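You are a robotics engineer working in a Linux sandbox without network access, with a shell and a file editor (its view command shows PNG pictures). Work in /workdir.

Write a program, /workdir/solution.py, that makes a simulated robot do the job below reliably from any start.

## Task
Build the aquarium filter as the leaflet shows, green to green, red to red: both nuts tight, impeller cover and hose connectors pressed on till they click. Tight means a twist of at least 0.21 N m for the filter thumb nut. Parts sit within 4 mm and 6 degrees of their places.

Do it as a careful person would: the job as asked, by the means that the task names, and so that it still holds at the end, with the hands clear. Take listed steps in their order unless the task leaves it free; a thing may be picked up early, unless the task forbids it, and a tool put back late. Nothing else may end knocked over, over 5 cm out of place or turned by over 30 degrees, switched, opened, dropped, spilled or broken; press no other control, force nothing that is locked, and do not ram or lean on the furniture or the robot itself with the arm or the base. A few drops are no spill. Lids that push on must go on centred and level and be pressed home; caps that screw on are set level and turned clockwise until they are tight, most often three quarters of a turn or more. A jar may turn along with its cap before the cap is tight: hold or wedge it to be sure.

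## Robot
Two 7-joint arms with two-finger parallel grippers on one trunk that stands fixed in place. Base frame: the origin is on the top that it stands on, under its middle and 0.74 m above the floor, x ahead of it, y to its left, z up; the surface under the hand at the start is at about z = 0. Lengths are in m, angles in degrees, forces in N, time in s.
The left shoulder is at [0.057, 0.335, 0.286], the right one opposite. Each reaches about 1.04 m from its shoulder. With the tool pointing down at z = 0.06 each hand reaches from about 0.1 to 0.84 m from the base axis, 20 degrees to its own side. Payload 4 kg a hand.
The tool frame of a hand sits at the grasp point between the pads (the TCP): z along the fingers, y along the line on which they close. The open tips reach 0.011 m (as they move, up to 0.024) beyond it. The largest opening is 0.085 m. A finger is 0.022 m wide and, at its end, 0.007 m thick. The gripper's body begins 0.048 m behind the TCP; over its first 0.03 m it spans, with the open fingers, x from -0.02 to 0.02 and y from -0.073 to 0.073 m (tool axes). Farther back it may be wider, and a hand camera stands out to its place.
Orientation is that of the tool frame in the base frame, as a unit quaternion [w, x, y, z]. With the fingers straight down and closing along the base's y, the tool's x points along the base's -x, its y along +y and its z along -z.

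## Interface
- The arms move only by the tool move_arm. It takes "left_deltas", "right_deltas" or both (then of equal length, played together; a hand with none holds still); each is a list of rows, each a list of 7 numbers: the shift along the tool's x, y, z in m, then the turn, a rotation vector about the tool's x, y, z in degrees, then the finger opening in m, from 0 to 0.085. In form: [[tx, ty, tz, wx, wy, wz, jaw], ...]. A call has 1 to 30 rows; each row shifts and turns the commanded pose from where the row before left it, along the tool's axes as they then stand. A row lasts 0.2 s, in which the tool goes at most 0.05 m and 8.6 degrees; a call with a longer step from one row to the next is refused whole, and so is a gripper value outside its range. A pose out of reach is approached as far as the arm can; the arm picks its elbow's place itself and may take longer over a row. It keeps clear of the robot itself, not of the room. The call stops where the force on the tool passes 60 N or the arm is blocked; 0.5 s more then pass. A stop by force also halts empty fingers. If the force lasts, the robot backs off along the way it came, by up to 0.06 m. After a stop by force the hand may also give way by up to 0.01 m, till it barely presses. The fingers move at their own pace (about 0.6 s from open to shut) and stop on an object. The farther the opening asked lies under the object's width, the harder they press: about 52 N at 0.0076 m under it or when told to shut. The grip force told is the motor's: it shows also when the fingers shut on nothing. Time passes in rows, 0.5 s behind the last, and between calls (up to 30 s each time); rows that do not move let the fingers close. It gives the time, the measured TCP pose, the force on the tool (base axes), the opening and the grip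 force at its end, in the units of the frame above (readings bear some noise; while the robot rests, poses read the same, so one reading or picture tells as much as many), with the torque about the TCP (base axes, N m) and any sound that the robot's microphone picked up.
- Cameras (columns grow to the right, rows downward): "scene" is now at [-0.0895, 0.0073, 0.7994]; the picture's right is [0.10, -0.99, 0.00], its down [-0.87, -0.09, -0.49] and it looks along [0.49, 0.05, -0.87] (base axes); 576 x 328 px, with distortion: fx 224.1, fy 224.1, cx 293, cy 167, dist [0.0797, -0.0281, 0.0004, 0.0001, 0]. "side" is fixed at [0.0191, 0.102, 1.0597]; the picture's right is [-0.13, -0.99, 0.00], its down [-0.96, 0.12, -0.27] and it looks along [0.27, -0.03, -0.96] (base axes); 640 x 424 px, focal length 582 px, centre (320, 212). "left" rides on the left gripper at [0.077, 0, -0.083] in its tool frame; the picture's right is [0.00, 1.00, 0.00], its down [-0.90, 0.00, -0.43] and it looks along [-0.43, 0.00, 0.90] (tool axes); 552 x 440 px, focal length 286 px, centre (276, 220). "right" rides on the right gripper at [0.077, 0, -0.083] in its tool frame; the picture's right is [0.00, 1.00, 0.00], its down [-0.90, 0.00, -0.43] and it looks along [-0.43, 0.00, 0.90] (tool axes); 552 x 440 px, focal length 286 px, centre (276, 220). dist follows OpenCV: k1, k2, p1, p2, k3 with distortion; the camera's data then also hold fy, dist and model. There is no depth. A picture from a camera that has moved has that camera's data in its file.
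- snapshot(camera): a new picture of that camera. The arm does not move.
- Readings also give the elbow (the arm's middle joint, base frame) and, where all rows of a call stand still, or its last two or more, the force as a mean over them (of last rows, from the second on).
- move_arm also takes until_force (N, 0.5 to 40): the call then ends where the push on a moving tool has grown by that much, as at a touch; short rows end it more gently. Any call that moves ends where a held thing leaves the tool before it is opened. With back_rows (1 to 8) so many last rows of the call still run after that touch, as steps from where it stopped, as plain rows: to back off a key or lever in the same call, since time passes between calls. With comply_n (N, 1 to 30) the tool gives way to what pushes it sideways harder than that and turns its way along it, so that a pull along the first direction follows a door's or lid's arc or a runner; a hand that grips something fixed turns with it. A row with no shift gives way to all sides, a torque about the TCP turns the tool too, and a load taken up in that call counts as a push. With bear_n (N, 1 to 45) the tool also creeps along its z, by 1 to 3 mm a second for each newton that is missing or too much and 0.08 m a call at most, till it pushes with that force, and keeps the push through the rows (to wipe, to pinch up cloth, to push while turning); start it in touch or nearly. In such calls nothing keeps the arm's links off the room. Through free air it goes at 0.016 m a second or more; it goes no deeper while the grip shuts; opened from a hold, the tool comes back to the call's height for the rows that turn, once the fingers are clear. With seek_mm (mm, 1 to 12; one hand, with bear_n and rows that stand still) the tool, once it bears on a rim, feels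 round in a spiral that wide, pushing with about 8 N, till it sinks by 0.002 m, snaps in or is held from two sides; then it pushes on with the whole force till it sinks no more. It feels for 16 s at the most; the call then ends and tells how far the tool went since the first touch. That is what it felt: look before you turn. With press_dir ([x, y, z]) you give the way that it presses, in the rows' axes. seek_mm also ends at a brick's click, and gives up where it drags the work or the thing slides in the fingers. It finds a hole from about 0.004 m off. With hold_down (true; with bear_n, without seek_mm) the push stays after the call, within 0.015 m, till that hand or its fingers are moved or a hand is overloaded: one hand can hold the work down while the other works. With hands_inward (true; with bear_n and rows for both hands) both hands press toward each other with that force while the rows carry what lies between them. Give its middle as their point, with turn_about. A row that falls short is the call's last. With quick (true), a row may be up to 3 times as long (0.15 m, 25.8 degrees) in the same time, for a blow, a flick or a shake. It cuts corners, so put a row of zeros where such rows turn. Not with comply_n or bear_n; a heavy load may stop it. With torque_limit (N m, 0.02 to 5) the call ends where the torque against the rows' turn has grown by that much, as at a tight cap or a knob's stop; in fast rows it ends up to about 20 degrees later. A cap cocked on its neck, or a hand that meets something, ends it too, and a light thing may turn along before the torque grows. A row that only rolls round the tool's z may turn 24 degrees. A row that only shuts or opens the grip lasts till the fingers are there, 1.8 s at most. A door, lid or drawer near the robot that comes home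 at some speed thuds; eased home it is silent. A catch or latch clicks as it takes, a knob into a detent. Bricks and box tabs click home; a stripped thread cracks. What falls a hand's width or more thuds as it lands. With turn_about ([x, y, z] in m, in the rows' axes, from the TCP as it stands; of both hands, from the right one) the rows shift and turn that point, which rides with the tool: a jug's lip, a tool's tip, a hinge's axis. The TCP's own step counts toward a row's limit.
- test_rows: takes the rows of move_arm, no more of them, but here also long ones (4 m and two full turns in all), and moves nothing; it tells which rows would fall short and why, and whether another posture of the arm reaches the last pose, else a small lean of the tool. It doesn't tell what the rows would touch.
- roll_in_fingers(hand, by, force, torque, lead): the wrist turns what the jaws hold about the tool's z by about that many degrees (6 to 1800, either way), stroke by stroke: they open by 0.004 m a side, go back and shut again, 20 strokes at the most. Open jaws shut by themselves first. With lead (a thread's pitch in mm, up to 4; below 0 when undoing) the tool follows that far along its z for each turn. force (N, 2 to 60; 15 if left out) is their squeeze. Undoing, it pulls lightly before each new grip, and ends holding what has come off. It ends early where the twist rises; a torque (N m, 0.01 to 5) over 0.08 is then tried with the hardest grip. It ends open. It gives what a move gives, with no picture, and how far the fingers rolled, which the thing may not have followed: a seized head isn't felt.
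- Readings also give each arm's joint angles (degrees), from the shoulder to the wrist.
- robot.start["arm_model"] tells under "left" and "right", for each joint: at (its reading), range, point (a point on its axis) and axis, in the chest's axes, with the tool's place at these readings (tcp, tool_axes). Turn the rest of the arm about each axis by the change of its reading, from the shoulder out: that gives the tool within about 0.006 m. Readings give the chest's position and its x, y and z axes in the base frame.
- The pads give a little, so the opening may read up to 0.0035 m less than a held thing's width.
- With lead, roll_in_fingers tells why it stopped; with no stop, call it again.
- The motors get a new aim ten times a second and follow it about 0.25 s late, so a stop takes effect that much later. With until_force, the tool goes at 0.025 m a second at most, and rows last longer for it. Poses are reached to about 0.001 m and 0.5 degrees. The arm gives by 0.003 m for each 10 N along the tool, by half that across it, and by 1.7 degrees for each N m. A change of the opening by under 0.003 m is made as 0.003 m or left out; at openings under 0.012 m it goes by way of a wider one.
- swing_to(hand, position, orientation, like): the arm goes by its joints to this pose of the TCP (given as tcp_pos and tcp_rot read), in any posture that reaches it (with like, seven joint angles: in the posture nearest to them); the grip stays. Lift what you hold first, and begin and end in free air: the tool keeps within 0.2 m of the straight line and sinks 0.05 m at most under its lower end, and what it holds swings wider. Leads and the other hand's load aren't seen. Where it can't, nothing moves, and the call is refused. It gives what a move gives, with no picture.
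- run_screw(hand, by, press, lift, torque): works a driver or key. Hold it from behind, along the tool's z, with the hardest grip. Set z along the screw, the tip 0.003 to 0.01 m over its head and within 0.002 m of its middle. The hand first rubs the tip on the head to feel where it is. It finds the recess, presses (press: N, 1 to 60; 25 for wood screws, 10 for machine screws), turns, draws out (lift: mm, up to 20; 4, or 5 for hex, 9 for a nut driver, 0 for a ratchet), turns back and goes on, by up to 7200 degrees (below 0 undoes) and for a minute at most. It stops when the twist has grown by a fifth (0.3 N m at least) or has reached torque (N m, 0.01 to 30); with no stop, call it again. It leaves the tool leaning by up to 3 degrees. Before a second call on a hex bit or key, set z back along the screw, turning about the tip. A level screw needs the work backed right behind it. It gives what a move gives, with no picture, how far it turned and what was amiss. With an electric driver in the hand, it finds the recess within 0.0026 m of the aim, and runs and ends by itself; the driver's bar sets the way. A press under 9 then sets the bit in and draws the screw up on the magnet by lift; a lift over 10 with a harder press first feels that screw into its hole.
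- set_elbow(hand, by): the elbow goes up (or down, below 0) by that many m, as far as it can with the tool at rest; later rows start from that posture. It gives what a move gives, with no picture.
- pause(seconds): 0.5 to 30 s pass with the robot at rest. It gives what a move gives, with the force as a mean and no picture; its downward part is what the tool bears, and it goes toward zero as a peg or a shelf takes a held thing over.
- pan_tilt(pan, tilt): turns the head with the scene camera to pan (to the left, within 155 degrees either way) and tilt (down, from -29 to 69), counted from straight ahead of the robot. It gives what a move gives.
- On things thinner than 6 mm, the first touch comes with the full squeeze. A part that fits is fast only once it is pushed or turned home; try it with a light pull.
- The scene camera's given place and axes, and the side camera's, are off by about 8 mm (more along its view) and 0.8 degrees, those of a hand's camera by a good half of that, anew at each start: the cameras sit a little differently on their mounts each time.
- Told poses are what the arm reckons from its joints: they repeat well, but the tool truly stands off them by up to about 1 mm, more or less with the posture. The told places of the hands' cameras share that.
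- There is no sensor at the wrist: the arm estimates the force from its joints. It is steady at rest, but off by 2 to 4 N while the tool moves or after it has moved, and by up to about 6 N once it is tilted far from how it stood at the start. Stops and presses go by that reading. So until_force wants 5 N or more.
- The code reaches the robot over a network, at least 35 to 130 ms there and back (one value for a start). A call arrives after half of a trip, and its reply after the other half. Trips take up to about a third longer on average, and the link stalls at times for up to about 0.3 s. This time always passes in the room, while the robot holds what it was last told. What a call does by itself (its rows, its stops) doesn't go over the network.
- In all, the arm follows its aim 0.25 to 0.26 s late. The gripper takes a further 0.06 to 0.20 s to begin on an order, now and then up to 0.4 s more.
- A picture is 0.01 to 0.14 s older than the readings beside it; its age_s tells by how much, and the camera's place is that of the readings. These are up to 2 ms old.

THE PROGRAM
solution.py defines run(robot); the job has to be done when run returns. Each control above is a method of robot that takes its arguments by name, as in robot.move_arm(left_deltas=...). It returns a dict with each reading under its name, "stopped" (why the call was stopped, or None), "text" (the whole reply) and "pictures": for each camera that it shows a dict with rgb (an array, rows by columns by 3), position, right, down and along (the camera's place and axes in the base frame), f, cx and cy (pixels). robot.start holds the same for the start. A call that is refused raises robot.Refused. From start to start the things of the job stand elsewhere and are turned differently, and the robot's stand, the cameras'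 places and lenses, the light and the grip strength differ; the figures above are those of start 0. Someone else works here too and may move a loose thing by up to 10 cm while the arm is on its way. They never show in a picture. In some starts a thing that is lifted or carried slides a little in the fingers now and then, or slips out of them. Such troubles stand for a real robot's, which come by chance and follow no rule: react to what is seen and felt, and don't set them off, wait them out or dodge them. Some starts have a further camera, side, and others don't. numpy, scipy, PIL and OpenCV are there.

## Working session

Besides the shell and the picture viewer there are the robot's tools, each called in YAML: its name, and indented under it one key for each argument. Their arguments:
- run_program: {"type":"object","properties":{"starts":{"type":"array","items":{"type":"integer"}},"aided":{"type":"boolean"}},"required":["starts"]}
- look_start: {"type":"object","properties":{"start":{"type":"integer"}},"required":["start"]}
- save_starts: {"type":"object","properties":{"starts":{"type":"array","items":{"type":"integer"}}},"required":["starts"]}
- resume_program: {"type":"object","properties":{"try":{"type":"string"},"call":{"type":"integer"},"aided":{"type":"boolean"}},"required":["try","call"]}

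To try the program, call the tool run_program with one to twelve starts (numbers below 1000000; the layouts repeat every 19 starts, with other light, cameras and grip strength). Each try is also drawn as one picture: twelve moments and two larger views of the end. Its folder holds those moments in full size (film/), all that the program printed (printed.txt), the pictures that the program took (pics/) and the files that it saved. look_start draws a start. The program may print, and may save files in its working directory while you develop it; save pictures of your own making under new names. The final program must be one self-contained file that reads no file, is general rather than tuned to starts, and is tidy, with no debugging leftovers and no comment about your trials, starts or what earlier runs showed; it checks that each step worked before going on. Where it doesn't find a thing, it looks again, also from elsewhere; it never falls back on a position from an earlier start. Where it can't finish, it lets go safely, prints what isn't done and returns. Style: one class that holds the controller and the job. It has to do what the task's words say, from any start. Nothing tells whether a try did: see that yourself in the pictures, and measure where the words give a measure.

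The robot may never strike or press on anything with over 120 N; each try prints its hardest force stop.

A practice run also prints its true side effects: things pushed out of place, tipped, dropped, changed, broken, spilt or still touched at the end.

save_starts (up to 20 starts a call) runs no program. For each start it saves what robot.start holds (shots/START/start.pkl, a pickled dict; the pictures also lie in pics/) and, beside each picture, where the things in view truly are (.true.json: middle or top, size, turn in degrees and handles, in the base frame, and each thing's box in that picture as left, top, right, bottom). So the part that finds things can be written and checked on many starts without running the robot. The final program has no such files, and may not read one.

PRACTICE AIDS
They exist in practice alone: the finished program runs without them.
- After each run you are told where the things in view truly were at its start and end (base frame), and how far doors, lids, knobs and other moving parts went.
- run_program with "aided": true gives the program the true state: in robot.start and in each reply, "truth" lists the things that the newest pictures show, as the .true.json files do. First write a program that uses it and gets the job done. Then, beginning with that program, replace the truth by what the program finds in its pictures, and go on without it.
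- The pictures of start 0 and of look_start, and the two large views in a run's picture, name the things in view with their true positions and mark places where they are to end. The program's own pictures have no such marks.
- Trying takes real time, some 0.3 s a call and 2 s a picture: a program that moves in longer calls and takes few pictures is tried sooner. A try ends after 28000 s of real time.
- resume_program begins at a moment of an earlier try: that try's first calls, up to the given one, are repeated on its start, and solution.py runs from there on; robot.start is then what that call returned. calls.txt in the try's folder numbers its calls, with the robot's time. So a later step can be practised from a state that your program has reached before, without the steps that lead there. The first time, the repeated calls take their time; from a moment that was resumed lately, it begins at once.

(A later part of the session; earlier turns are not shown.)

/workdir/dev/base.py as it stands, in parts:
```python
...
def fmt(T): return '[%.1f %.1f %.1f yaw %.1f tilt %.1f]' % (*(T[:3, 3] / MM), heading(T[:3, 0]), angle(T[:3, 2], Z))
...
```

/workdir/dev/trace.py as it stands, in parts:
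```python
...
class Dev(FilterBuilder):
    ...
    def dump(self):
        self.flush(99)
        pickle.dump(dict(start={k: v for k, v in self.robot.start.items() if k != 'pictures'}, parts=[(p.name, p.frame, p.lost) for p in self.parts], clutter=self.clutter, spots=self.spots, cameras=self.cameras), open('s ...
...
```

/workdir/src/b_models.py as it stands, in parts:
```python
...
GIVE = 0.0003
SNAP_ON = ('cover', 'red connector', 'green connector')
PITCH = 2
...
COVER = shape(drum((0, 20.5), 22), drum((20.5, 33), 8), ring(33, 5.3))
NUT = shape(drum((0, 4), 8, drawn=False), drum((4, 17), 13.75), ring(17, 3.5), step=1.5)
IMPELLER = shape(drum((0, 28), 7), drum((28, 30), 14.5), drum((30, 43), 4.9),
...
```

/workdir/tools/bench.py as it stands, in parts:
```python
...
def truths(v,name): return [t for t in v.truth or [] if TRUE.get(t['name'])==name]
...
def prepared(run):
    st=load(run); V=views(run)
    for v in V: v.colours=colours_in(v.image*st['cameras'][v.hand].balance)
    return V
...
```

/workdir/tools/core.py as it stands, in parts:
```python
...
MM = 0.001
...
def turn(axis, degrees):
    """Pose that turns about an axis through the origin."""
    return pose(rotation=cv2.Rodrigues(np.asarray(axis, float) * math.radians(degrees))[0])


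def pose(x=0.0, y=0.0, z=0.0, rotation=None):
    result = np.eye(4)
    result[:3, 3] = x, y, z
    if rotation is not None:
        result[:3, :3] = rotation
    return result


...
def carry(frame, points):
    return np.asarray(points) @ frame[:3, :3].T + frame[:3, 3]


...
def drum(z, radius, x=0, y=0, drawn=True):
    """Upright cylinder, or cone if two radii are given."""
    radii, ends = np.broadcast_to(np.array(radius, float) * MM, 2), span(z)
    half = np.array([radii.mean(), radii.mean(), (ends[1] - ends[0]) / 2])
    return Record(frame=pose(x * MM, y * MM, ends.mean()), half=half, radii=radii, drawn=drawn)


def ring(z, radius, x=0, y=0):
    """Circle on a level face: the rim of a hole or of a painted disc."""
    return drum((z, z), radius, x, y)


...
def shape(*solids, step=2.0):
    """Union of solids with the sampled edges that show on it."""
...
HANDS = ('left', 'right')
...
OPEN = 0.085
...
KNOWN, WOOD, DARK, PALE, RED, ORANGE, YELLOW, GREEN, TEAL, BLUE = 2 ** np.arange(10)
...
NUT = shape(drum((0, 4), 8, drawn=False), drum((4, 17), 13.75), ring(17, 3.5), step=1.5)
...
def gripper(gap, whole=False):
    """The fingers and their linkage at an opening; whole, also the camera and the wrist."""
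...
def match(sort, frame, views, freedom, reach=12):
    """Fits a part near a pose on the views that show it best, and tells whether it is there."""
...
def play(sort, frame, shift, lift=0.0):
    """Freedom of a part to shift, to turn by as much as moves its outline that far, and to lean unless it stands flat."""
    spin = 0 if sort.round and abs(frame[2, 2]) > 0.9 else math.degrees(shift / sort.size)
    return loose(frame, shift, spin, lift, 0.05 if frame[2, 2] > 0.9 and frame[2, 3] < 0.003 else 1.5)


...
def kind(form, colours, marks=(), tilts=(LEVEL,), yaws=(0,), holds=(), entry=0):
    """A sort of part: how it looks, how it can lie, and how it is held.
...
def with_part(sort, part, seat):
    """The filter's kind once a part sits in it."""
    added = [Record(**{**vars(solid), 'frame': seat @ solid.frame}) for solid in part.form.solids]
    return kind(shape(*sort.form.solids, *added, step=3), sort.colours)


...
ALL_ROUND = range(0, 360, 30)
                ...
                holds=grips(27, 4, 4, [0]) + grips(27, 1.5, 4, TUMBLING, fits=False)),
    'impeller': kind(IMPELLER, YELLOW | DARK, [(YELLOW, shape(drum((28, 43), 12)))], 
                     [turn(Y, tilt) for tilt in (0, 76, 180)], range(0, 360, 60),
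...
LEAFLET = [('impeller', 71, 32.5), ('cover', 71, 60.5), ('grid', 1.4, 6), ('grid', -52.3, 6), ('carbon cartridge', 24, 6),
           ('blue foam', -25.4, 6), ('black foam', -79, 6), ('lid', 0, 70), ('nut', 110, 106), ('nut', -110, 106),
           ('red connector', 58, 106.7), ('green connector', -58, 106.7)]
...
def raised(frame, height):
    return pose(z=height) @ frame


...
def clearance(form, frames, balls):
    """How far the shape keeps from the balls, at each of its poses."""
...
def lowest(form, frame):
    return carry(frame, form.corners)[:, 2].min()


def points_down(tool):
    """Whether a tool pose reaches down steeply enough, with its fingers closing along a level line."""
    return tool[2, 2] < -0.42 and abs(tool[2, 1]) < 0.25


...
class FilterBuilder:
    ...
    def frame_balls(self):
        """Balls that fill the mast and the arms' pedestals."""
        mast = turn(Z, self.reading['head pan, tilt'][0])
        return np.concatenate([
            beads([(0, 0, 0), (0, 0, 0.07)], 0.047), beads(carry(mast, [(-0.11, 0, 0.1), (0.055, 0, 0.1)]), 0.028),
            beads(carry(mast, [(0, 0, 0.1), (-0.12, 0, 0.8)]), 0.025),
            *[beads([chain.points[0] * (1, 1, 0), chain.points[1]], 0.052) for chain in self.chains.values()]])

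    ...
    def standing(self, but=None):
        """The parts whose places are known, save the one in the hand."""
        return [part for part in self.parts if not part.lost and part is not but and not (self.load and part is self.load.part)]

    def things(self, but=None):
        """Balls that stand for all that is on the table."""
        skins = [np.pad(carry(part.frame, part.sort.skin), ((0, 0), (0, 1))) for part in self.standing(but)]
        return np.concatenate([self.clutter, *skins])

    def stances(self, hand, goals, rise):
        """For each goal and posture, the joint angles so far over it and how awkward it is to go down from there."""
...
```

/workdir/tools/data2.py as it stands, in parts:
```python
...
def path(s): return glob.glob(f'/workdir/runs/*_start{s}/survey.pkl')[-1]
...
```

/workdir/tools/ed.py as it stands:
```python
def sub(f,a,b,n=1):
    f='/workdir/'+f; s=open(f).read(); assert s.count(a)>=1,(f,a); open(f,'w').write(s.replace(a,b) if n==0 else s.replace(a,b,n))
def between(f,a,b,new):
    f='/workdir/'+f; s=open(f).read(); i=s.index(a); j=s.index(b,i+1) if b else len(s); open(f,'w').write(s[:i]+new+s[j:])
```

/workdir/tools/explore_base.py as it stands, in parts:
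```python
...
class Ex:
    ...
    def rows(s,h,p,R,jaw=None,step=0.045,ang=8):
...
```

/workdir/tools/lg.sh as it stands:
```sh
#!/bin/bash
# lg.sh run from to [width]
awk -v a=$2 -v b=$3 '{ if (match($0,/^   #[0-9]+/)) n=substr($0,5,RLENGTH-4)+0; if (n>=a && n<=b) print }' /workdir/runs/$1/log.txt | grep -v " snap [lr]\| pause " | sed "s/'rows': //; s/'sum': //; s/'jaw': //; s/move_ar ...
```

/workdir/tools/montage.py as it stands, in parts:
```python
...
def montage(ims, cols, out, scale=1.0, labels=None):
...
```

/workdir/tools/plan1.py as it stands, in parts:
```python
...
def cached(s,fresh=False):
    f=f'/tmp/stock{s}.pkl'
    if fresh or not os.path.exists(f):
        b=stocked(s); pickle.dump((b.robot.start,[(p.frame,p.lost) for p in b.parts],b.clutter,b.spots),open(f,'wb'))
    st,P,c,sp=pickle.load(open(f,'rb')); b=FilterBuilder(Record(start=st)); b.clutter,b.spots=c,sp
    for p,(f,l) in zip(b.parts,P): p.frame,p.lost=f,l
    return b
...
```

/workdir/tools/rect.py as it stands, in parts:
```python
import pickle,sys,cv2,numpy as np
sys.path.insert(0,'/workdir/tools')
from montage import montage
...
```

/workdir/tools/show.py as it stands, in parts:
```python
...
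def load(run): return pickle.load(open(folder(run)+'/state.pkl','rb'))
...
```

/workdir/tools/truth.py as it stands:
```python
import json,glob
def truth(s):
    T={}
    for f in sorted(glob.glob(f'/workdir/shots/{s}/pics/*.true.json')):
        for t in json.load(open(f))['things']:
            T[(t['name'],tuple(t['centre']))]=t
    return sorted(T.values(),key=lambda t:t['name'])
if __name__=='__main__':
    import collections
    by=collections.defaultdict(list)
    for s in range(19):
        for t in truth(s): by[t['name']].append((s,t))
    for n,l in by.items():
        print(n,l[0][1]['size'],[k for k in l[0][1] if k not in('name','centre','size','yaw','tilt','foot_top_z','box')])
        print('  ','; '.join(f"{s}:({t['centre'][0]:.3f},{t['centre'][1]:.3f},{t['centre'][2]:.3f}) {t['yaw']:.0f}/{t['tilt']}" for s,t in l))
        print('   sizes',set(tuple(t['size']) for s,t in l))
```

```bash
cd /workdir
export OMP_NUM_THREADS=1; ls /tmp/stock*; (python3 tools/plan1.py 19 21 23 25 27 29 31 33 35 37 > /tmp/p0.txt 2>&1 & python3 tools/plan1.py 20 22 24 26 28 30 32 34 36 > /tmp/p1.txt 2>&1; wait); cat /tmp/p0.txt /tmp/p1.txt | sort -n; cat tools/dbg1.py
```

```text
/tmp/stock19.pkl
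/tmp/stock20.pkl
/tmp/stock21.pkl
/tmp/stock22.pkl
/tmp/stock23.pkl
/tmp/stock24.pkl
/tmp/stock25.pkl
/tmp/stock26.pkl
/tmp/stock27.pkl
/tmp/stock28.pkl
/tmp/stock29.pkl
/tmp/stock30.pkl
/tmp/stock31.pkl
/tmp/stock32.pkl
/tmp/stock33.pkl
/tmp/stock34.pkl
/tmp/stock35.pkl
/tmp/stock36.pkl
/tmp/stock37.pkl
19 cramp 1.2|impel r0 1.3+6.8|cover l0 1.7+2.4|grid l0 3.7+2.3|grid r15 2.7+2.3|carbo l0 1.6+2.2|blue  l0 2.2+2.5|black l0 1.2+3.1|lid l0 1.4+1.4|nut l0 1.2+2.2|nut l0 1.2+3.1|red c (r60 2.1 t0) l0 1.8+1.3|green (l15 1.2 t101) (l100 1.2 t101) (l100 1.2 t101) 7s
20 cramp 1.2|impel r0 2.2+6.8|cover l0 1.7+2.4|grid r15 2.8+2.3|grid r30 3.3+2.5|carbo r0 1.3+2.2|blue  r0 1.7+2.1|black l15 2.6+2.3|lid l0 1.2+1.4|nut l0 2.5+2.2|nut r0 2.2+2.3|red c (l100 1.9 t101) (r60 1.7 t0) l0 1.7+1.3|green (l15 1.3 t101) (l60 1.3 t0) l0 1.4+1.6 10s
21 cramp 2.8|impel r0 2.5+8.0|cover (r45 1.1 t0) r0 3.2+3.5|grid r15 4.8+2.3|grid r15 4.5+2.3|carbo r0 2.1+2.7|blue  (l45 2.3 t0) r15 2.3+2.2 4s|black r0 1.2+2.2|lid r0 1.6+1.6|nut r0 1.3+3.9|nut r0 1.2+2.3|red c (r80 1.3 t101) (r60 1.3 t0) r0 1.2+1.7 7s|green (r120 3.1 t101) (l60 2.5 t0) r0 3.5+1.4 6s
22 cramp 1.2|impel l0 1.9+6.7|cover l0 1.2+2.4|grid r15 2.8+2.4|grid r15 2.9+2.4|carbo r0 2.2+2.4|blue  r0 1.2+2.3|black r15 2.5+2.3|lid l0 1.9+2.0|nut (l135 2.1 t90) (r45 1.6 t0) l0 1.2+2.2 13s|nut (r135 1.6 t90) (l55 1.4 t0) r0 2.7+2.2 3s|red c (r80 1.2 t101) (r60 1.0 t0) l0 3.1+1.3|green (l60 1.3 t0) l0 1.5+2.4
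23 cramp 1.2|impel (r105 5.5 t76) (r55 3.8 t0) r0 1.2+8.5 4s|cover (l20 2.0 t0) l0 2.0+2.5 3s|grid r0 1.8+3.1|grid r0 1.3+2.4|carbo l0 1.8+2.2|blue  l0 1.7+2.1|black l0 1.2+2.1|lid l0 1.9+1.6|nut r0 3.2+3.9|nut l0 4.8+2.2|red c (r60 6.9 t0) r0 3.9+2.3|green (r80 1.1 t101) (r60 2.2 t0) r0 2.1+1.3
24 cramp 1.2|impel r0 1.7+8.4|cover l0 1.9+2.5|grid r0 1.7+2.9|grid r0 1.2+2.3|carbo l0 1.7+2.2|blue  l15 3.5+2.1|black r0 1.9+2.2|lid r0 1.6+1.8|nut l0 4.4+2.3|nut l0 2.6+3.5|red c (l100 2.6 t101) (r40 3.5 t0) l0 1.6+1.3 5s|green (l15 2.0 t101) (r40 3.1 t0) l0 1.2+1.4 3s
25 cramp 1.2|impel r0 1.3+7.2|cover (l20 3.8 t0) l0 2.0+2.5 5s|grid r0 2.1+2.2|grid r15 2.2+2.3|carbo l15 3.6+2.5|blue  l0 1.1+2.2|black l0 1.2+2.2|lid l0 1.5+1.5|nut l0 1.2+2.2|nut r0 4.0+2.2|red c (l60 2.2 t0) l0 2.0+1.3|green (l15 1.2 t101) (r60 1.6 t0) l0 1.3+1.3
26 cramp 1.2|impel r0 1.3+7.6|cover l0 2.2+2.5|grid r0 2.1+2.2|grid r15 2.5+2.2|carbo r0 3.9+2.5|blue  r0 1.2+2.1|black l0 1.8+2.1|lid l0 1.3+1.6|nut r0 2.0+3.2|nut l0 2.0+2.3|red c (l15 1.4 t101) (l80 1.4 t101) (l80 1.4 t101) 11s|green (r60 2.4 t0) l0 1.8+1.3
27 cramp inf|impel l0 1.7+8.1|cover (r35 10.6 t0) l0 1.9+3.4 5s|grid l0 3.6+2.3|grid l15 3.0+2.3|carbo l0 1.2+2.3|blue  l0 1.4+2.2|black l45 15.1+3.8|lid l15 3.3+1.6|nut (l45 1.6 t90) (l55 1.4 t90) (l55 1.4 t90) 77s|nut l0 4.7+2.2|red c (r60 1.6 t0) l0 1.3+1.5|green (r40 3.2 t0) r0 3.9+2.4
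28 cramp 1.7|impel r0 1.2+8.1|cover (r35 1.5 t0) r0 1.2+3.6 3s|grid r0 1.3+3.0|grid r15 2.5+2.2|carbo l0 1.7+2.2|blue  l0 1.6+2.1|black l0 1.2+2.1|lid l0 1.4+1.6|nut l0 3.3+2.8|nut l0 1.3+2.2|red c (l60 1.4 t101) (l60 2.3 t0) l0 1.5+1.3 5s|green (r40 2.6 t0) r0 3.9+1.3
29 cramp 1.2|impel l0 5.8+6.8|cover l0 1.1+2.5|grid r0 1.7+3.4|grid r0 1.2+2.6|carbo r15 2.5+3.1|blue  r0 1.2+2.9|black l0 1.7+2.1|lid l0 1.2+1.5|nut l0 3.3+2.3|nut ***NOPICK 5s|red c (r60 2.0 t0) l0 1.2+1.3|green ***NOSPOT 4s
30 cramp 1.2|impel ***NOPICK 4s|cover (r45 1.0 t0) l0 1.7+2.5|grid r15 3.4+2.9|grid r0 1.4+2.2|carbo l0 2.4+2.2|blue  r0 1.7+2.3|black l0 1.7+2.5|lid l0 1.4+1.5|nut l0 1.7+2.3|nut l0 4.3+2.7|red c ***NOSPOT 4s|green (r40 2.6 t0) l0 1.8+1.3
31 cramp 3.0|impel l0 2.4+7.0|cover l0 1.2+2.5|grid r15 3.1+2.6|grid r15 2.2+2.5|carbo r0 1.2+2.3|blue  r0 1.5+2.2|black l0 1.7+2.6|lid r0 1.6+1.5|nut r0 2.9+2.2|nut l0 1.7+3.3|red c (l40 3.0 t0) l0 1.2+1.3|green (l60 1.3 t0) l0 3.4+1.3
32 cramp 3.4|impel r0 1.4+9.2|cover (r45 1.6 t0) r0 2.8+4.8|grid l0 1.7+2.3|grid l0 1.2+2.2|carbo l0 1.3+3.2|blue  l0 3.0+2.1|black l0 1.3+2.1|lid r0 2.4+3.5|nut r0 1.2+4.1|nut r0 3.2+3.1|red c ***NOSPOT 4s|green ***NOPICK
33 cramp 1.2|impel l0 1.9+6.8|cover (l20 1.3 t0) l0 1.5+2.5|grid l0 2.5+2.2|grid r0 1.9+2.2|carbo r0 1.3+2.4|blue  r0 1.4+2.1|black (r45 1.4 t0) r0 1.2+2.1 3s|lid r0 1.1+1.5|nut (r135 1.1 t90) (r45 1.9 t0) r0 1.1+3.2 9s|nut r0 1.2+2.2|red c (r15 1.8 t101) (r15 1.3 t101) (l60 2.1 t0) 13s|green (r60 1.0 t0) l0 3.6+1.3
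34 cramp 1.2|impel r0 2.7+7.8|cover r0 1.2+3.4|grid r0 1.4+2.2|grid r15 2.2+2.8|carbo l0 2.7+2.3|blue  r0 1.9+2.1|black l0 1.8+2.6|lid l0 1.3+1.5|nut r0 2.5+3.6|nut l0 1.7+2.6|red c (l80 1.6 t101) (l80 1.2 t101) (l60 3.2 t0) 7s|green (l80 5.6 t101) (r60 1.7 t0) l0 1.2+1.3 3s
35 cramp 1.2|impel l0 1.7+6.7|cover l0 2.6+2.5|grid r0 1.7+3.1|grid r0 2.1+2.5|carbo l0 1.8+2.2|blue  r0 1.9+2.7|black l0 1.6+2.3|lid l30 3.3+1.7|nut l0 2.5+2.3|nut l0 1.5+2.7|red c (r60 3.3 t0) r0 1.6+2.2|green (r120 1.3 t101) (r120 1.1 t101) (r120 1.1 t101) 8s
36 cramp 1.2|impel r0 1.2+6.8|cover l0 4.9+2.4|grid r15 3.4+2.4|grid r0 1.2+2.4|carbo l0 1.8+2.5|blue  l0 1.2+2.9|black l0 1.2+3.4|lid l15 2.4+1.4|nut (l20 1.2 t0) l0 1.6+2.2|nut l0 1.2+3.2|red c (l60 2.2 t0) l0 1.2+1.3|green (r40 4.9 t0) l0 1.2+1.9 3s
37 cramp 1.2|impel l0 1.6+6.7|cover l0 2.3+2.5|grid r0 2.6+2.3|grid r15 2.5+2.2|carbo l15 3.5+2.4|blue  l0 1.2+2.1|black l0 1.1+2.3|lid r0 1.6+1.7|nut l0 2.4+2.3|nut l0 1.4+2.5|red c (r40 2.7 t0) l0 3.4+1.3|green (l100 2.0 t101) (r60 2.3 t0) l0 1.2+1.3
from plan1 import *
def why(s,name,idx=0,remove=True):
    b=cached(s)
    p=[p for p in b.parts if p.name==name][idx]
    if remove:
      for n,x,z in LEAFLET:
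        if n==name: break
        q=[q for q in b.parts if q.name==n][0]; b.parts=[r for r in b.parts if r is not q]; b.filter.sort=with_part(b.filter.sort,q.sort,pose(x*MM,0,z*MM))
    print(s,name,fmt(p.frame))
    for grip in sorted(p.sort.grips,key=lambda g:g.lean):
        tools=[p.frame@t@grip.frame for t in p.sort.twins]
        for k,t in enumerate(tools):
            if not points_down(t): continue
            t2=raised(t,max(0,MM-lowest(gripper(grip.width),t))); whole=gripper(min(OPEN,grip.width+.018),True)
            if lowest(whole,t2)<0: continue
            fr=[raised(t2,h) for h in (0,.02,.05,.1,.17)]
            parts={q.name:clearance(whole,fr,np.pad(carry(q.frame,q.sort.skin),((0,0),(0,1)))).min() for q in b.standing(p)}
            parts['clutter']=clearance(whole,fr,b.clutter).min(); parts['frame']=clearance(whole,fr,b.frame_balls()).min()-BODY_MARGIN
            print('  ',grip.lean,grip.fits,k,fmt(t2),[round(b.stances(h,[t2],0.16)[1].min(),1) for h in HANDS],{n:round(c/MM) for n,c in parts.items() if c<.01})
if __name__=='__main__':
  for a in sys.argv[1:]:
    s,name=a.split(':'); why(int(s),name)
```

```bash
cd /workdir; tools/lg.sh 015_start57 700 800 150 | grep -v REFUSED | grep "track\|load\|pick\|snap" | head -20; CROP="(150,120,400,340)" python3 tools/show.py 015_start57 4 1.3 -389 -392 -689 -692 -745 -748 -754 -772
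```

```text
load nut score 0.57 fill 0.98 n 81 tries 1 change (-0.09 0.03 0.39 | 0.01 0.03 0.04) ERR 0.4 0.5 -6.0 tilt 0/178 BAD
pick nut left lean 0 fits True cost 1.2 cpu 135
track nut score 0.67 fill 0.99 n 67 (-0.73 1.52 -0.64 | -0.00 0.00 0.00) [128.5 -140.7 -0.6 yaw 90.0 tilt 0.0] ERR ?
track nut score 0.61 fill 0.99 n 85 (0.03 -0.08 -1.00 | 0.00 0.00 0.00) [128.5 -140.7 -1.6 yaw 90.0 tilt 0.0] ERR ?
load nut score 0.61 fill 0.99 n 67 tries 1 change (-1.46 0.03 1.66 | 0.02 1.47 0.00) ERR 0.6 -0.5 -3.8 tilt 1/180 BAD
load nut score 0.62 fill 0.99 n 67 tries 1 change (0.12 -0.02 -0.13 | -0.02 0.14 0.00) ERR 0.7 0.8 -3.0 tilt 0/178
track case score 0.77 fill 0.87 n 423 (0.90 0.74 0.60 | -0.07 0.01 -0.10) [310.1 71.3 0.1 yaw -89.4 tilt 0.1] ERR 1.1 1.1 0.1 tilt 0/0
load nut score 0.61 fill 0.99 n 67 tries 1 change (-0.27 0.01 0.32 | -0.04 -0.18 0.00) ERR 0.8 0.5 -3.7 tilt 0/178 BAD
track case score 0.77 fill 0.84 n 348 (0.05 0.07 0.17 | -0.02 -0.01 -0.03) [310.1 71.2 0.3 yaw -89.4 tilt 0.1] ERR 1.2 1.1 0.3 tilt 0/0
pick nut left lean 135 fits False cost 1.3 cpu 139
track nut score 0.71 fill 0.99 n 69 (-2.79 0.91 -1.39 | 0.38 -0.99 -0.01) [226.3 -204.0 18.4 yaw 30.0 tilt 179.1] ERR -1.8 -1.1 0.9 tilt 179/0
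track nut score 0.66 fill 0.99 n 60 (0.66 0.04 -1.24 | -0.28 1.05 0.00) [226.9 -203.7 19.6 yaw 30.0 tilt 179.6] ERR -1.0 -0.8 2.1 tilt 180/0
load nut score 0.86 fill 0.99 n 37 tries 1 change (0.19 0.05 -1.51 | 0.04 -0.34 -0.10) ERR 0.2 0.5 3.7 tilt 180/0 BAD
load nut score 0.87 fill 0.90 n 39 tries 1 change (0.61 0.12 -0.99 | 0.03 0.37 -0.06) ERR 4.9 0.3 0.1 tilt 90/90 BAD
pick nut left lean 45 fits False cost 3.1 cpu 140
track nut score 0.63 fill 0.99 n 85 (-0.15 -0.02 -0.32 | 0.91 -1.11 -0.00) [228.8 -200.0 13.6 yaw -179.5 tilt 91.1] ERR 4.3 -0.2 0.5 tilt 91/90 BAD
track nut score 0.62 fill 0.98 n 90 (0.29 -0.76 -0.06 | -1.01 0.14 0.02) [228.9 -200.8 13.9 yaw 179.4 tilt 91.0] ERR 4.4 -0.8 0.8 tilt 91/90 BAD
load nut score 0.67 fill 0.79 n 80 tries 1 change (1.22 -0.12 -0.47 | 0.02 0.49 0.03) ERR 3.3 -0.6 0.4 tilt 90/90 BAD
load nut score 0.59 fill 0.99 n 79 tries 1 change (-0.47 0.08 0.74 | 0.04 -0.31 0.11) ERR 1.4 0.6 -4.8 tilt 0/179 BAD
pick nut left lean 0 fits True cost 1.2 cpu 140
```

View /workdir/view/a.png

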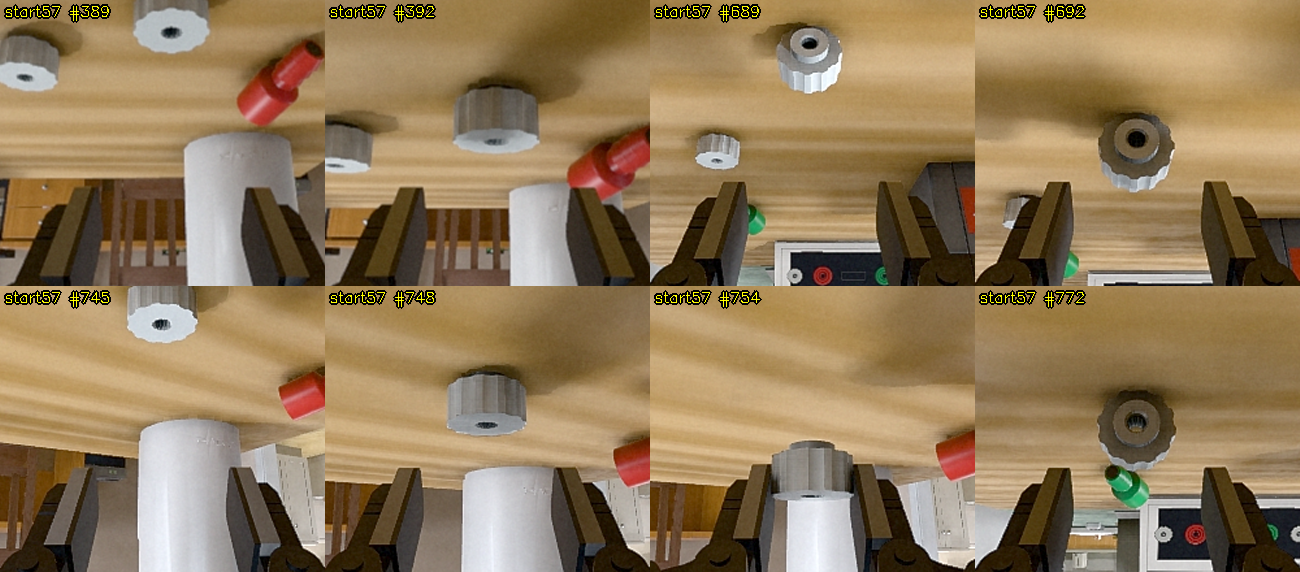

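```bash
cd /workdir && cat > tools/b8.py <<'EOF'
# nut: right way up against turned over
from bench import *
RUNS=['015_start%d'%s for s in (39,40,43,53,55,57)]
def evs():
    if os.path.exists('/tmp/nut.pkl'): return pickle.load(open('/tmp/nut.pkl','rb'))
    out=[]
    for run in RUNS:
        for v in prepared(run):
            if len(v.notes)>3: continue
            for form,frame in v.notes:
                if abs(form.solids[0].half[0]-.008)>1e-4 or len(form.solids)>4: continue
                c=carry(frame,[0,0,.0085]); T=truths(v,'nut')
                if not T: continue
                t=min(T,key=lambda t:np.linalg.norm(c-t['centre']))
                if np.linalg.norm(c-t['centre'])>0.012 or 20<t['tilt']<160: continue
                v2=Record(**{k:x for k,x in vars(v).items() if k not in('notes','hiders','others')}); v2.image=v.image.astype(np.uint8)
                out.append(Record(run=run,v=v2,frame=frame,t=t,held=getattr(v,'held',None) is not None and np.allclose(v.held,frame)))
    pickle.dump(out,open('/tmp/nut.pkl','wb')); return out
E=evs()
def view_of(e): return Record(**{**vars(e.v),'image':e.v.image.astype(np.float32),'hiders':[(gripper(e.v.gap),e.v.tool)]})
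def ev(form,label,show=False):
    sort=kind(form,PALE,yaws=ALL_ROUND); R=collections.defaultdict(list)
    for e in E:
        v=view_of(e); true=pose(*e.t['centre'])@turn(Y,180*(e.t['tilt']>90))@pose(z=-.0085); flip=true@pose(z=.017)@turn(Y,180)
        a,b=[match(sort,f,[v],play(sort,f,.002,.0006)) for f in (true,flip)]
        d=(carry(a.frame,sort.middle)-e.t['centre'])/MM
        R['held' if e.held else 'free','up' if e.t['tilt']<90 else 'down'].append((a.score,a.worth-b.worth,np.hypot(*d[:2]),d[2]))
    print(label)
    for k,r in sorted(R.items()): r=np.array(r); print('  ',k,len(r),'score %.2f/%.2f lead %.2f/%.2f lat %.1f/%.1f z %.1f'%(r[:,0].mean(),r[:,0].min(),r[:,1].mean(),r[:,1].min(),r[:,2].mean(),r[:,2].max(),r[:,3].mean()))
if __name__=='__main__':
    ev(NUT,'old')
    for r,rc,rh in ((13.75,8,3.5),(13.5,8,3.5),(13.75,7.6,3.2),(13.75,8.4,3.2),(13.3,8,3.2)):
        ev(shape(drum((0,4),rc),drum((4,17),r),ring(17,rh),ring(0,rh),step=1.5),str((r,rc,rh)))
EOF
OMP_NUM_THREADS=1 python3 tools/b8.py
```

```text
old
   ('free', 'down') 4 score 0.72/0.68 lead 0.11/0.09 lat 1.2/1.6 z -0.2
   ('free', 'up') 32 score 0.73/0.62 lead 0.06/-0.01 lat 1.1/1.8 z -0.1
   ('held', 'down') 11 score 0.63/0.54 lead 0.09/0.06 lat 0.7/1.6 z -0.1
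   ('held', 'up') 38 score 0.62/0.49 lead 0.10/0.00 lat 0.7/2.0 z 0.2
(13.75, 8, 3.5)
   ('free', 'down') 4 score 0.75/0.71 lead 0.14/0.12 lat 1.2/1.6 z -0.2
   ('free', 'up') 32 score 0.73/0.62 lead 0.30/0.20 lat 1.0/1.8 z -0.1
   ('held', 'down') 11 score 0.68/0.61 lead 0.16/0.08 lat 0.8/1.6 z -0.0
   ('held', 'up') 38 score 0.62/0.49 lead 0.27/0.17 lat 0.8/2.0 z 0.2
(13.5, 8, 3.5)
   ('free', 'down') 4 score 0.74/0.70 lead 0.07/0.06 lat 1.4/1.8 z 0.3
   ('free', 'up') 32 score 0.71/0.60 lead 0.32/0.24 lat 1.3/2.8 z 0.4
   ('held', 'down') 11 score 0.67/0.61 lead 0.10/0.04 lat 1.1/1.6 z 0.4
   ('held', 'up') 38 score 0.60/0.46 lead 0.28/0.13 lat 0.7/1.9 z 0.7
(13.75, 7.6, 3.2)
   ('free', 'down') 4 score 0.70/0.65 lead 0.09/0.06 lat 1.3/1.7 z -0.0
   ('free', 'up') 32 score 0.72/0.62 lead 0.28/0.19 lat 1.1/2.0 z -0.1
   ('held', 'down') 11 score 0.61/0.56 lead 0.10/0.01 lat 0.8/1.7 z 0.1
   ('held', 'up') 38 score 0.60/0.49 lead 0.24/0.15 lat 0.8/2.0 z 0.1
(13.75, 8.4, 3.2)
   ('free', 'down') 4 score 0.69/0.65 lead 0.08/0.06 lat 1.1/1.5 z -0.5
   ('free', 'up') 32 score 0.72/0.62 lead 0.29/0.19 lat 1.0/1.8 z -0.1
   ('held', 'down') 11 score 0.61/0.52 lead 0.10/0.02 lat 0.7/1.4 z -0.7
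   ('held', 'up') 38 score 0.60/0.49 lead 0.26/0.17 lat 0.7/2.0 z 0.1
(13.3, 8, 3.2)
   ('free', 'down') 4 score 0.73/0.67 lead 0.06/0.04 lat 1.4/1.9 z 0.5
   ('free', 'up') 32 score 0.66/0.54 lead 0.31/0.23 lat 1.5/3.6 z 0.8
   ('held', 'down') 11 score 0.67/0.61 lead 0.10/0.03 lat 1.3/2.3 z 0.7
   ('held', 'up') 38 score 0.58/0.50 lead 0.27/0.20 lat 0.9/2.1 z 1.0
```

```bash
cd /workdir && cat > /tmp/e4.py <<'EOF'
import sys; sys.path.insert(0,'/workdir/tools')
from ed import *
sub('src/b_models.py',"NUT = shape(drum((0, 4), 8, drawn=False), drum((4, 17), 13.75), ring(17, 3.5), step=1.5)","NUT = shape(drum((0, 4), 8), drum((4, 17), 13.75), ring(0, 3.5), ring(17, 3.5), step=1.5)")
EOF
python3 /tmp/e4.py; export OMP_NUM_THREADS=1; cat > tools/stock.py <<'EOF'
from plan1 import *
import truth
for s in map(int,sys.argv[1:]):
    b=cached(s,True); print(s,*['%s %s'%(p.name,'LOST' if p.lost else fmt(p.frame)) for p in b.parts if p.lost or p.name=='nut'],len(b.clutter),flush=True)
EOF
(python3 tools/stock.py 19 21 23 25 27 29 31 33 35 37 > /tmp/p0.txt 2>&1 & python3 tools/stock.py 20 22 24 26 28 30 32 34 36 > /tmp/p1.txt 2>&1; wait); cat /tmp/p0.txt /tmp/p1.txt | sort -n
cat > tools/plot.py <<'EOF'
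from plan1 import *
def plot(b,label,sc=520):
    im=np.full((int(.95*sc),int(1.8*sc),3),255,np.uint8); P=lambda p:(int((.9-p[1])*sc),int((.75-p[0])*sc))
    for s in b.spots: cv2.circle(im,P(s),1,(200,200,200),-1)
    for c in b.clutter[np.argsort(b.clutter[:,2])]: cv2.circle(im,P(c),2,(150,int(max(0,220-c[2]*900)),220),-1)
    for c in b.frame_balls():
        if c[2]<0.13: cv2.circle(im,P(c),int(c[3]*sc),(90,90,90),1)
    for p in b.standing():
        col={'red connector':(0,0,255),'green connector':(0,170,0),'nut':(0,0,0),'impeller':(0,200,220),'cover':(255,0,255)}.get(p.name,(200,120,0))
        for q in carry(p.frame,p.sort.form.edges[:,0]): im[P(q)[::-1]]=col
    cv2.putText(im,label,(5,20),0,.7,(0,0,0),2); return im
if __name__=='__main__':
    ims=[plot(cached(int(s)),s,390) for s in sys.argv[1:]]
    montage(ims,2,'/workdir/view/a.png',1,['']*len(ims))
EOF
python3 tools/plot.py 19 26 27 29 30 32 35 25
```

```text
19 nut [261.9 -268.1 0.0 yaw -0.0 tilt 0.0] nut [227.7 -202.1 0.0 yaw -0.0 tilt 0.0] 16538
20 nut [115.7 -20.9 0.0 yaw 0.0 tilt 0.0] nut [385.4 -228.8 0.0 yaw 0.0 tilt 0.0] 16993
21 nut [308.0 -603.0 0.0 yaw 0.0 tilt 0.0] nut [247.2 -677.8 0.0 yaw 0.0 tilt 0.0] 34166
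22 nut [267.7 -110.5 0.0 yaw -0.0 tilt 0.0] nut [318.9 -91.4 0.0 yaw -0.0 tilt 0.0] 29547
23 nut [338.4 -395.6 0.0 yaw 0.0 tilt 0.0] nut [221.0 -336.8 0.0 yaw 0.0 tilt 0.0] 20376
24 nut [176.6 -225.1 0.0 yaw 0.0 tilt 0.0] nut [286.0 -304.5 0.0 yaw 0.0 tilt 0.0] 33476
25 nut [308.7 -198.5 0.0 yaw -0.0 tilt 0.0] nut [329.5 143.1 0.0 yaw -0.0 tilt 0.0] 15390
26 nut [408.7 -325.5 0.0 yaw -0.0 tilt 0.0] nut [179.3 -131.6 0.0 yaw 0.0 tilt 0.0] 21458
27 nut [264.2 -364.2 0.0 yaw -0.0 tilt 0.0] nut [210.3 -331.5 0.0 yaw -0.0 tilt 0.0] 26039
28 nut [343.6 -297.1 0.0 yaw -0.0 tilt 0.0] nut [160.1 -128.1 0.0 yaw -0.0 tilt 0.0] 19669
29 nut [74.8 -193.8 0.0 yaw 0.0 tilt 0.0] nut [154.0 -251.2 0.0 yaw 0.0 tilt 0.0] 28919
30 nut [204.2 -250.3 0.0 yaw 0.0 tilt 0.0] nut [108.3 -184.0 0.0 yaw -0.0 tilt 0.0] 24730
31 nut [332.7 -367.5 0.0 yaw -0.0 tilt 0.0] nut [324.2 -258.4 0.0 yaw 0.0 tilt 0.0] 15784
32 nut [347.0 -661.1 0.0 yaw -0.0 tilt 0.0] nut [161.0 -577.2 0.0 yaw -0.0 tilt 0.0] 23090
33 nut [425.4 -351.6 0.0 yaw -0.0 tilt 0.0] nut [291.9 -243.2 0.0 yaw -0.0 tilt 0.0] 19977
34 nut [382.9 -353.5 0.0 yaw 0.0 tilt 0.0] nut [274.3 -252.7 0.0 yaw 0.0 tilt 0.0] 21473
35 nut [204.5 -272.6 0.0 yaw 0.0 tilt 0.0] nut [396.4 -233.3 0.0 yaw 0.0 tilt 0.0] 20065
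36 nut [266.6 -352.5 0.0 yaw 0.0 tilt 0.0] nut [271.0 -275.2 0.0 yaw 0.0 tilt 0.0] 22858
37 nut [322.2 -279.1 0.0 yaw 0.0 tilt 0.0] nut [181.4 -205.0 0.0 yaw 0.0 tilt 0.0] 17158
```

View /workdir/view/a.png

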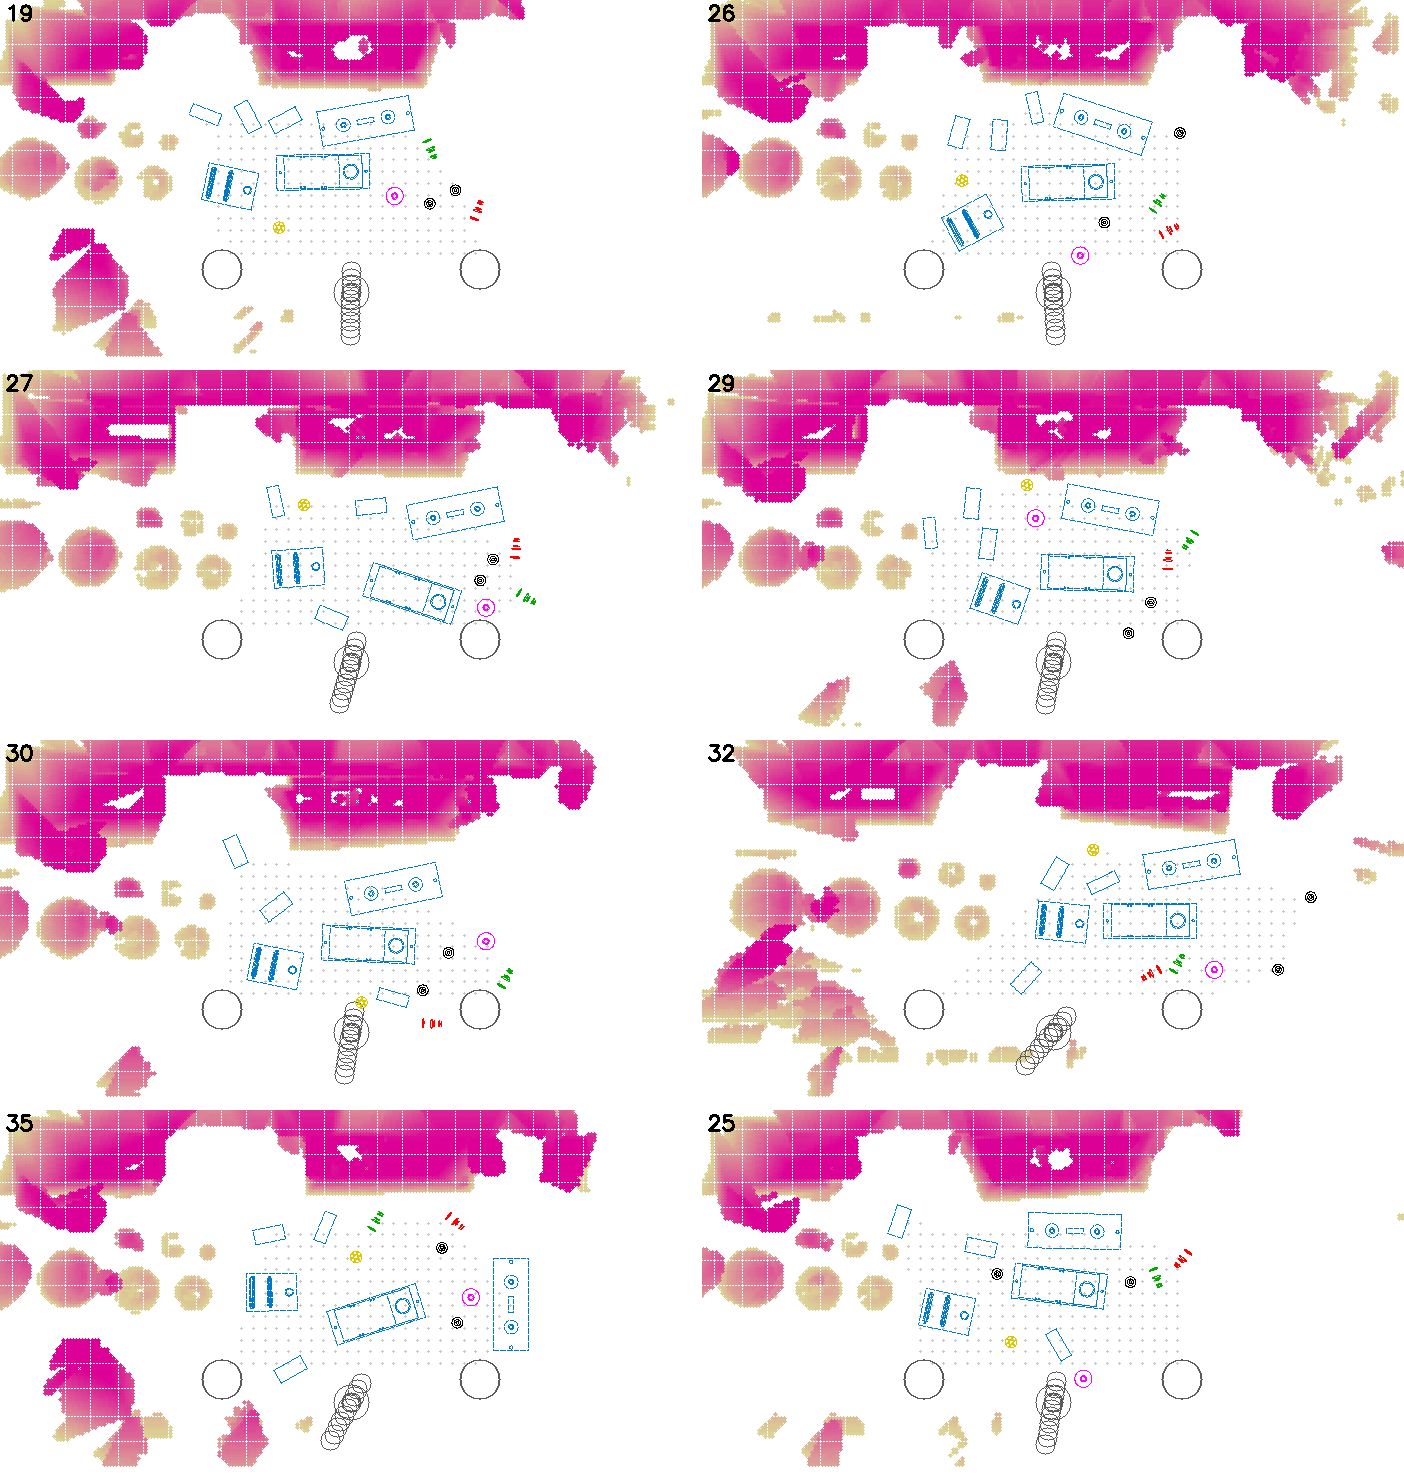

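```bash
cd /workdir && export OMP_NUM_THREADS=1; cat > tools/dbg2.py <<'EOF'
from plan1 import *
import collections
def ready(s,name,idx=0):
    b=cached(s); p=[p for p in b.parts if p.name==name][idx]
    for n,x,z in LEAFLET:
        if n==name: seat=pose(x*MM,0,z*MM); break
        q=[q for q in b.parts if q.name==n][0]; b.parts=[r for r in b.parts if r is not q]; b.filter.sort=with_part(b.filter.sort,q.sort,pose(x*MM,0,z*MM))
    return b,p,seat
def why(s,name,idx=0,top=8):
    b,p,seat=ready(s,name,idx); print(s,name,fmt(p.frame)); rows=[]
    for grip in p.sort.grips:
        for k,t in enumerate([p.frame@t@grip.frame for t in p.sort.twins]):
            if not points_down(t): continue
            t2=raised(t,max(0,MM-lowest(gripper(grip.width),t))); whole=gripper(min(OPEN,grip.width+.008),True)
            if lowest(whole,t2)<0: continue
            fr=[raised(t2,h) for h in (0,.02,.05,.1,.17)]
            for h in HANDS:
                c=b.stances(h,[t2],0.16)[1].min()
                r=dict(parts=clearance(whole,fr,b.things(p)).min(),body0=clearance(whole,fr[:2],b.bodies[h]).min(),body=clearance(whole,fr,b.bodies[h]).min())
                rows.append((min(r['parts'],r['body0']-.005)-(0.05 if c>20 else 0),h[0],grip.lean,grip.fits,'toolz',t2[:3,2].round(2),'x',t2[:3,0].round(1),'cost %.1f'%c,{a:round(x/MM) for a,x in r.items()}))
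    for r in sorted(rows,key=lambda r:-r[0])[:top]: print('  ',*r[1:])
if __name__=='__main__':
  for a in sys.argv[1:]:
    s,name,*i=a.split(':'); why(int(s),name,int(i[0]) if i else 0)
EOF
python3 tools/dbg2.py 30:impeller 29:nut "32:green connector" "32:red connector" "30:red connector" "29:green connector"
```

```text
30 impeller [76.8 -27.1 0.0 yaw 175.9 tilt 0.0]
   l 55 False toolz [-0.82  0.06 -0.57] x [-0.6  0.   0.8] cost 0.9 {'parts': -7, 'body0': 13, 'body': -12}
   r 55 False toolz [-0.82  0.06 -0.57] x [-0.6  0.   0.8] cost 1.0 {'parts': -7, 'body0': 13, 'body': -12}
   l 20 False toolz [-0.15  0.31 -0.94] x [ 0.4 -0.8 -0.3] cost 0.2 {'parts': -4, 'body0': -4, 'body': -6}
   l 20 False toolz [-0.15  0.31 -0.94] x [-0.4  0.8  0.3] cost 0.9 {'parts': 0, 'body0': -4, 'body': -6}
   l 35 False toolz [-0.25  0.52 -0.82] x [-0.4  0.7  0.6] cost 1.5 {'parts': -11, 'body0': 4, 'body': -6}
   l 35 False toolz [-0.25  0.52 -0.82] x [ 0.4 -0.7 -0.6] cost 0.6 {'parts': -11, 'body0': 4, 'body': -6}
   l 45 False toolz [-0.71  0.05 -0.71] x [-0.7  0.1  0.7] cost 0.8 {'parts': -13, 'body0': 7, 'body': -10}
   r 45 False toolz [-0.71  0.05 -0.71] x [-0.7  0.1  0.7] cost 0.8 {'parts': -13, 'body0': 7, 'body': -10}
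29 nut [74.8 -193.8 0.0 yaw 0.0 tilt 0.0]
   l 45 False toolz [ 0.61 -0.35 -0.71] x [ 0.6 -0.4  0.7] cost 3.1 {'parts': 40, 'body0': 40, 'body': 39}
   r 45 False toolz [ 0.61 -0.35 -0.71] x [ 0.6 -0.4  0.7] cost 3.1 {'parts': 40, 'body0': 40, 'body': 39}
   l 45 False toolz [ 0.61 -0.35 -0.71] x [-0.6  0.4 -0.7] cost 3.3 {'parts': 40, 'body0': 36, 'body': 36}
   r 45 False toolz [ 0.61 -0.35 -0.71] x [-0.6  0.4 -0.7] cost 2.8 {'parts': 40, 'body0': 36, 'body': 36}
   l 35 False toolz [ 0.5  -0.29 -0.82] x [-0.7  0.4 -0.6] cost 4.0 {'parts': 40, 'body0': 35, 'body': 35}
   r 35 False toolz [ 0.5  -0.29 -0.82] x [-0.7  0.4 -0.6] cost 3.5 {'parts': 40, 'body0': 35, 'body': 35}
   l 35 False toolz [ 0.5  -0.29 -0.82] x [ 0.7 -0.4  0.6] cost 4.2 {'parts': 40, 'body0': 35, 'body': 35}
   r 35 False toolz [ 0.5  -0.29 -0.82] x [ 0.7 -0.4  0.6] cost 3.9 {'parts': 40, 'body0': 35, 'body': 35}
32 green connector [157.4 -308.8 15.8 yaw 149.4 tilt 101.2]
   l 100 False toolz [-0.02  0.01 -1.  ] x [ 0.9 -0.5 -0. ] cost 4.0 {'parts': -12, 'body0': 0, 'body': -5}
   l 15 False toolz [-0.29 -0.13 -0.95] x [ 0.4  0.9 -0.3] cost 0.5 {'parts': -20, 'body0': 21, 'body': 13}
   l 15 False toolz [-0.29 -0.13 -0.95] x [-0.4 -0.9  0.3] cost 0.3 {'parts': -20, 'body0': 21, 'body': 13}
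   l 15 False toolz [-0.29 -0.13 -0.95] x [ 0.4  0.9 -0.3] cost 0.5 {'parts': -20, 'body0': 23, 'body': 15}
   l 15 False toolz [-0.29 -0.13 -0.95] x [-0.4 -0.9  0.3] cost 0.3 {'parts': -20, 'body0': 23, 'body': 15}
   l 0 False toolz [-0.4  -0.34 -0.85] x [ 0.4  0.8 -0.5] cost 0.4 {'parts': -23, 'body0': 32, 'body': 26}
   r 0 False toolz [-0.4  -0.34 -0.85] x [ 0.4  0.8 -0.5] cost 2.0 {'parts': -23, 'body0': 32, 'body': 32}
   l 0 False toolz [-0.4  -0.34 -0.85] x [-0.4 -0.8  0.5] cost 0.4 {'parts': -23, 'body0': 32, 'body': 26}
32 red connector [162.4 -271.5 15.8 yaw -60.2 tilt 101.3]
   l 0 False toolz [ 0.1  -0.17 -0.98] x [0.9 0.5 0. ] cost 1.6 {'parts': 6, 'body0': 27, 'body': 19}
   l 0 False toolz [-0.35 -0.4  -0.85] x [-0.8 -0.3  0.5] cost 0.5 {'parts': 4, 'body0': 30, 'body': 20}
   r 0 False toolz [-0.35 -0.4  -0.85] x [-0.8 -0.3  0.5] cost 2.1 {'parts': 4, 'body0': 30, 'body': 30}
   l 60 False toolz [ 0.33 -0.57 -0.75] x [-0.4  0.7 -0.7] cost 1.8 {'parts': 26, 'body0': 6, 'body': 6}
   r 60 False toolz [ 0.33 -0.57 -0.75] x [-0.4  0.7 -0.7] cost 3.8 {'parts': 26, 'body0': 6, 'body': 6}
   l 60 False toolz [ 0.33 -0.57 -0.75] x [ 0.4 -0.7  0.7] cost 2.3 {'parts': 26, 'body0': 6, 'body': 6}
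   r 60 False toolz [ 0.33 -0.57 -0.75] x [ 0.4 -0.7  0.7] cost 4.2 {'parts': 26, 'body0': 6, 'body': 6}
   l 15 False toolz [-0.13 -0.29 -0.95] x [-0.9 -0.4  0.3] cost 0.4 {'parts': 14, 'body0': 4, 'body': -8}
30 red connector [23.5 -184.9 15.8 yaw 88.2 tilt 101.2]
   l 0 False toolz [ 0.87  0.07 -0.49] x [ 0.5 -0.2  0.8] cost 1.2 {'parts': 40, 'body0': 36, 'body': 36}
   r 0 False toolz [ 0.87  0.07 -0.49] x [ 0.5 -0.2  0.8] cost 1.8 {'parts': 40, 'body0': 36, 'body': 36}
   l 120 False toolz [-0.01 -0.32 -0.95] x [ 0.   0.9 -0.3] cost 1.9 {'parts': 40, 'body0': 27, 'body': 27}
   l 15 False toolz [ 0.71  0.11 -0.69] x [ 0.7 -0.2  0.7] cost 1.4 {'parts': 40, 'body0': 26, 'body': 26}
   r 15 False toolz [ 0.71  0.11 -0.69] x [ 0.7 -0.2  0.7] cost 2.7 {'parts': 40, 'body0': 26, 'body': 26}
   l 15 False toolz [ 0.71  0.11 -0.69] x [-0.7  0.2 -0.7] cost 1.3 {'parts': 40, 'body0': 26, 'body': 26}
   r 15 False toolz [ 0.71  0.11 -0.69] x [-0.7  0.2 -0.7] cost 2.2 {'parts': 40, 'body0': 26, 'body': 26}
   l 15 False toolz [ 0.71  0.11 -0.69] x [ 0.7 -0.2  0.7] cost 1.4 {'parts': 40, 'body0': 24, 'body': 24}
29 green connector [332.9 -362.7 15.8 yaw -31.9 tilt 99.7]
   r 120 False toolz [-0.29  0.18 -0.94] x [ 0.8 -0.5 -0.3] cost 0.3 {'parts': 40, 'body0': 40, 'body': 40}
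   r 100 False toolz [-0.  0. -1.] x [ 0.8 -0.5 -0. ] cost 2.1 {'parts': 40, 'body0': 40, 'body': 40}
   l 80 False toolz [ 0.29 -0.18 -0.94] x [ 0.8 -0.5  0.3] cost 0.5 {'parts': 40, 'body0': 40, 'body': 40}
   l 80 False toolz [ 0.29 -0.18 -0.94] x [-0.8  0.5 -0.3] cost 0.7 {'parts': 36, 'body0': 40, 'body': 40}
   r 100 False toolz [-0.  0. -1.] x [-0.8  0.5  0. ] cost 2.4 {'parts': 40, 'body0': 40, 'body': 40}
   r 120 False toolz [-0.29  0.18 -0.94] x [-0.8  0.5  0.3] cost 1.0 {'parts': 40, 'body0': 40, 'body': 40}
   l 15 False toolz [ 0.   -0.31 -0.95] x [-0.6 -0.8  0.3] cost 0.3 {'parts': 40, 'body0': 40, 'body': 40}
   r 15 False toolz [ 0.   -0.31 -0.95] x [-0.6 -0.8  0.3] cost 2.5 {'parts': 40, 'body0': 40, 'body': 40}
```

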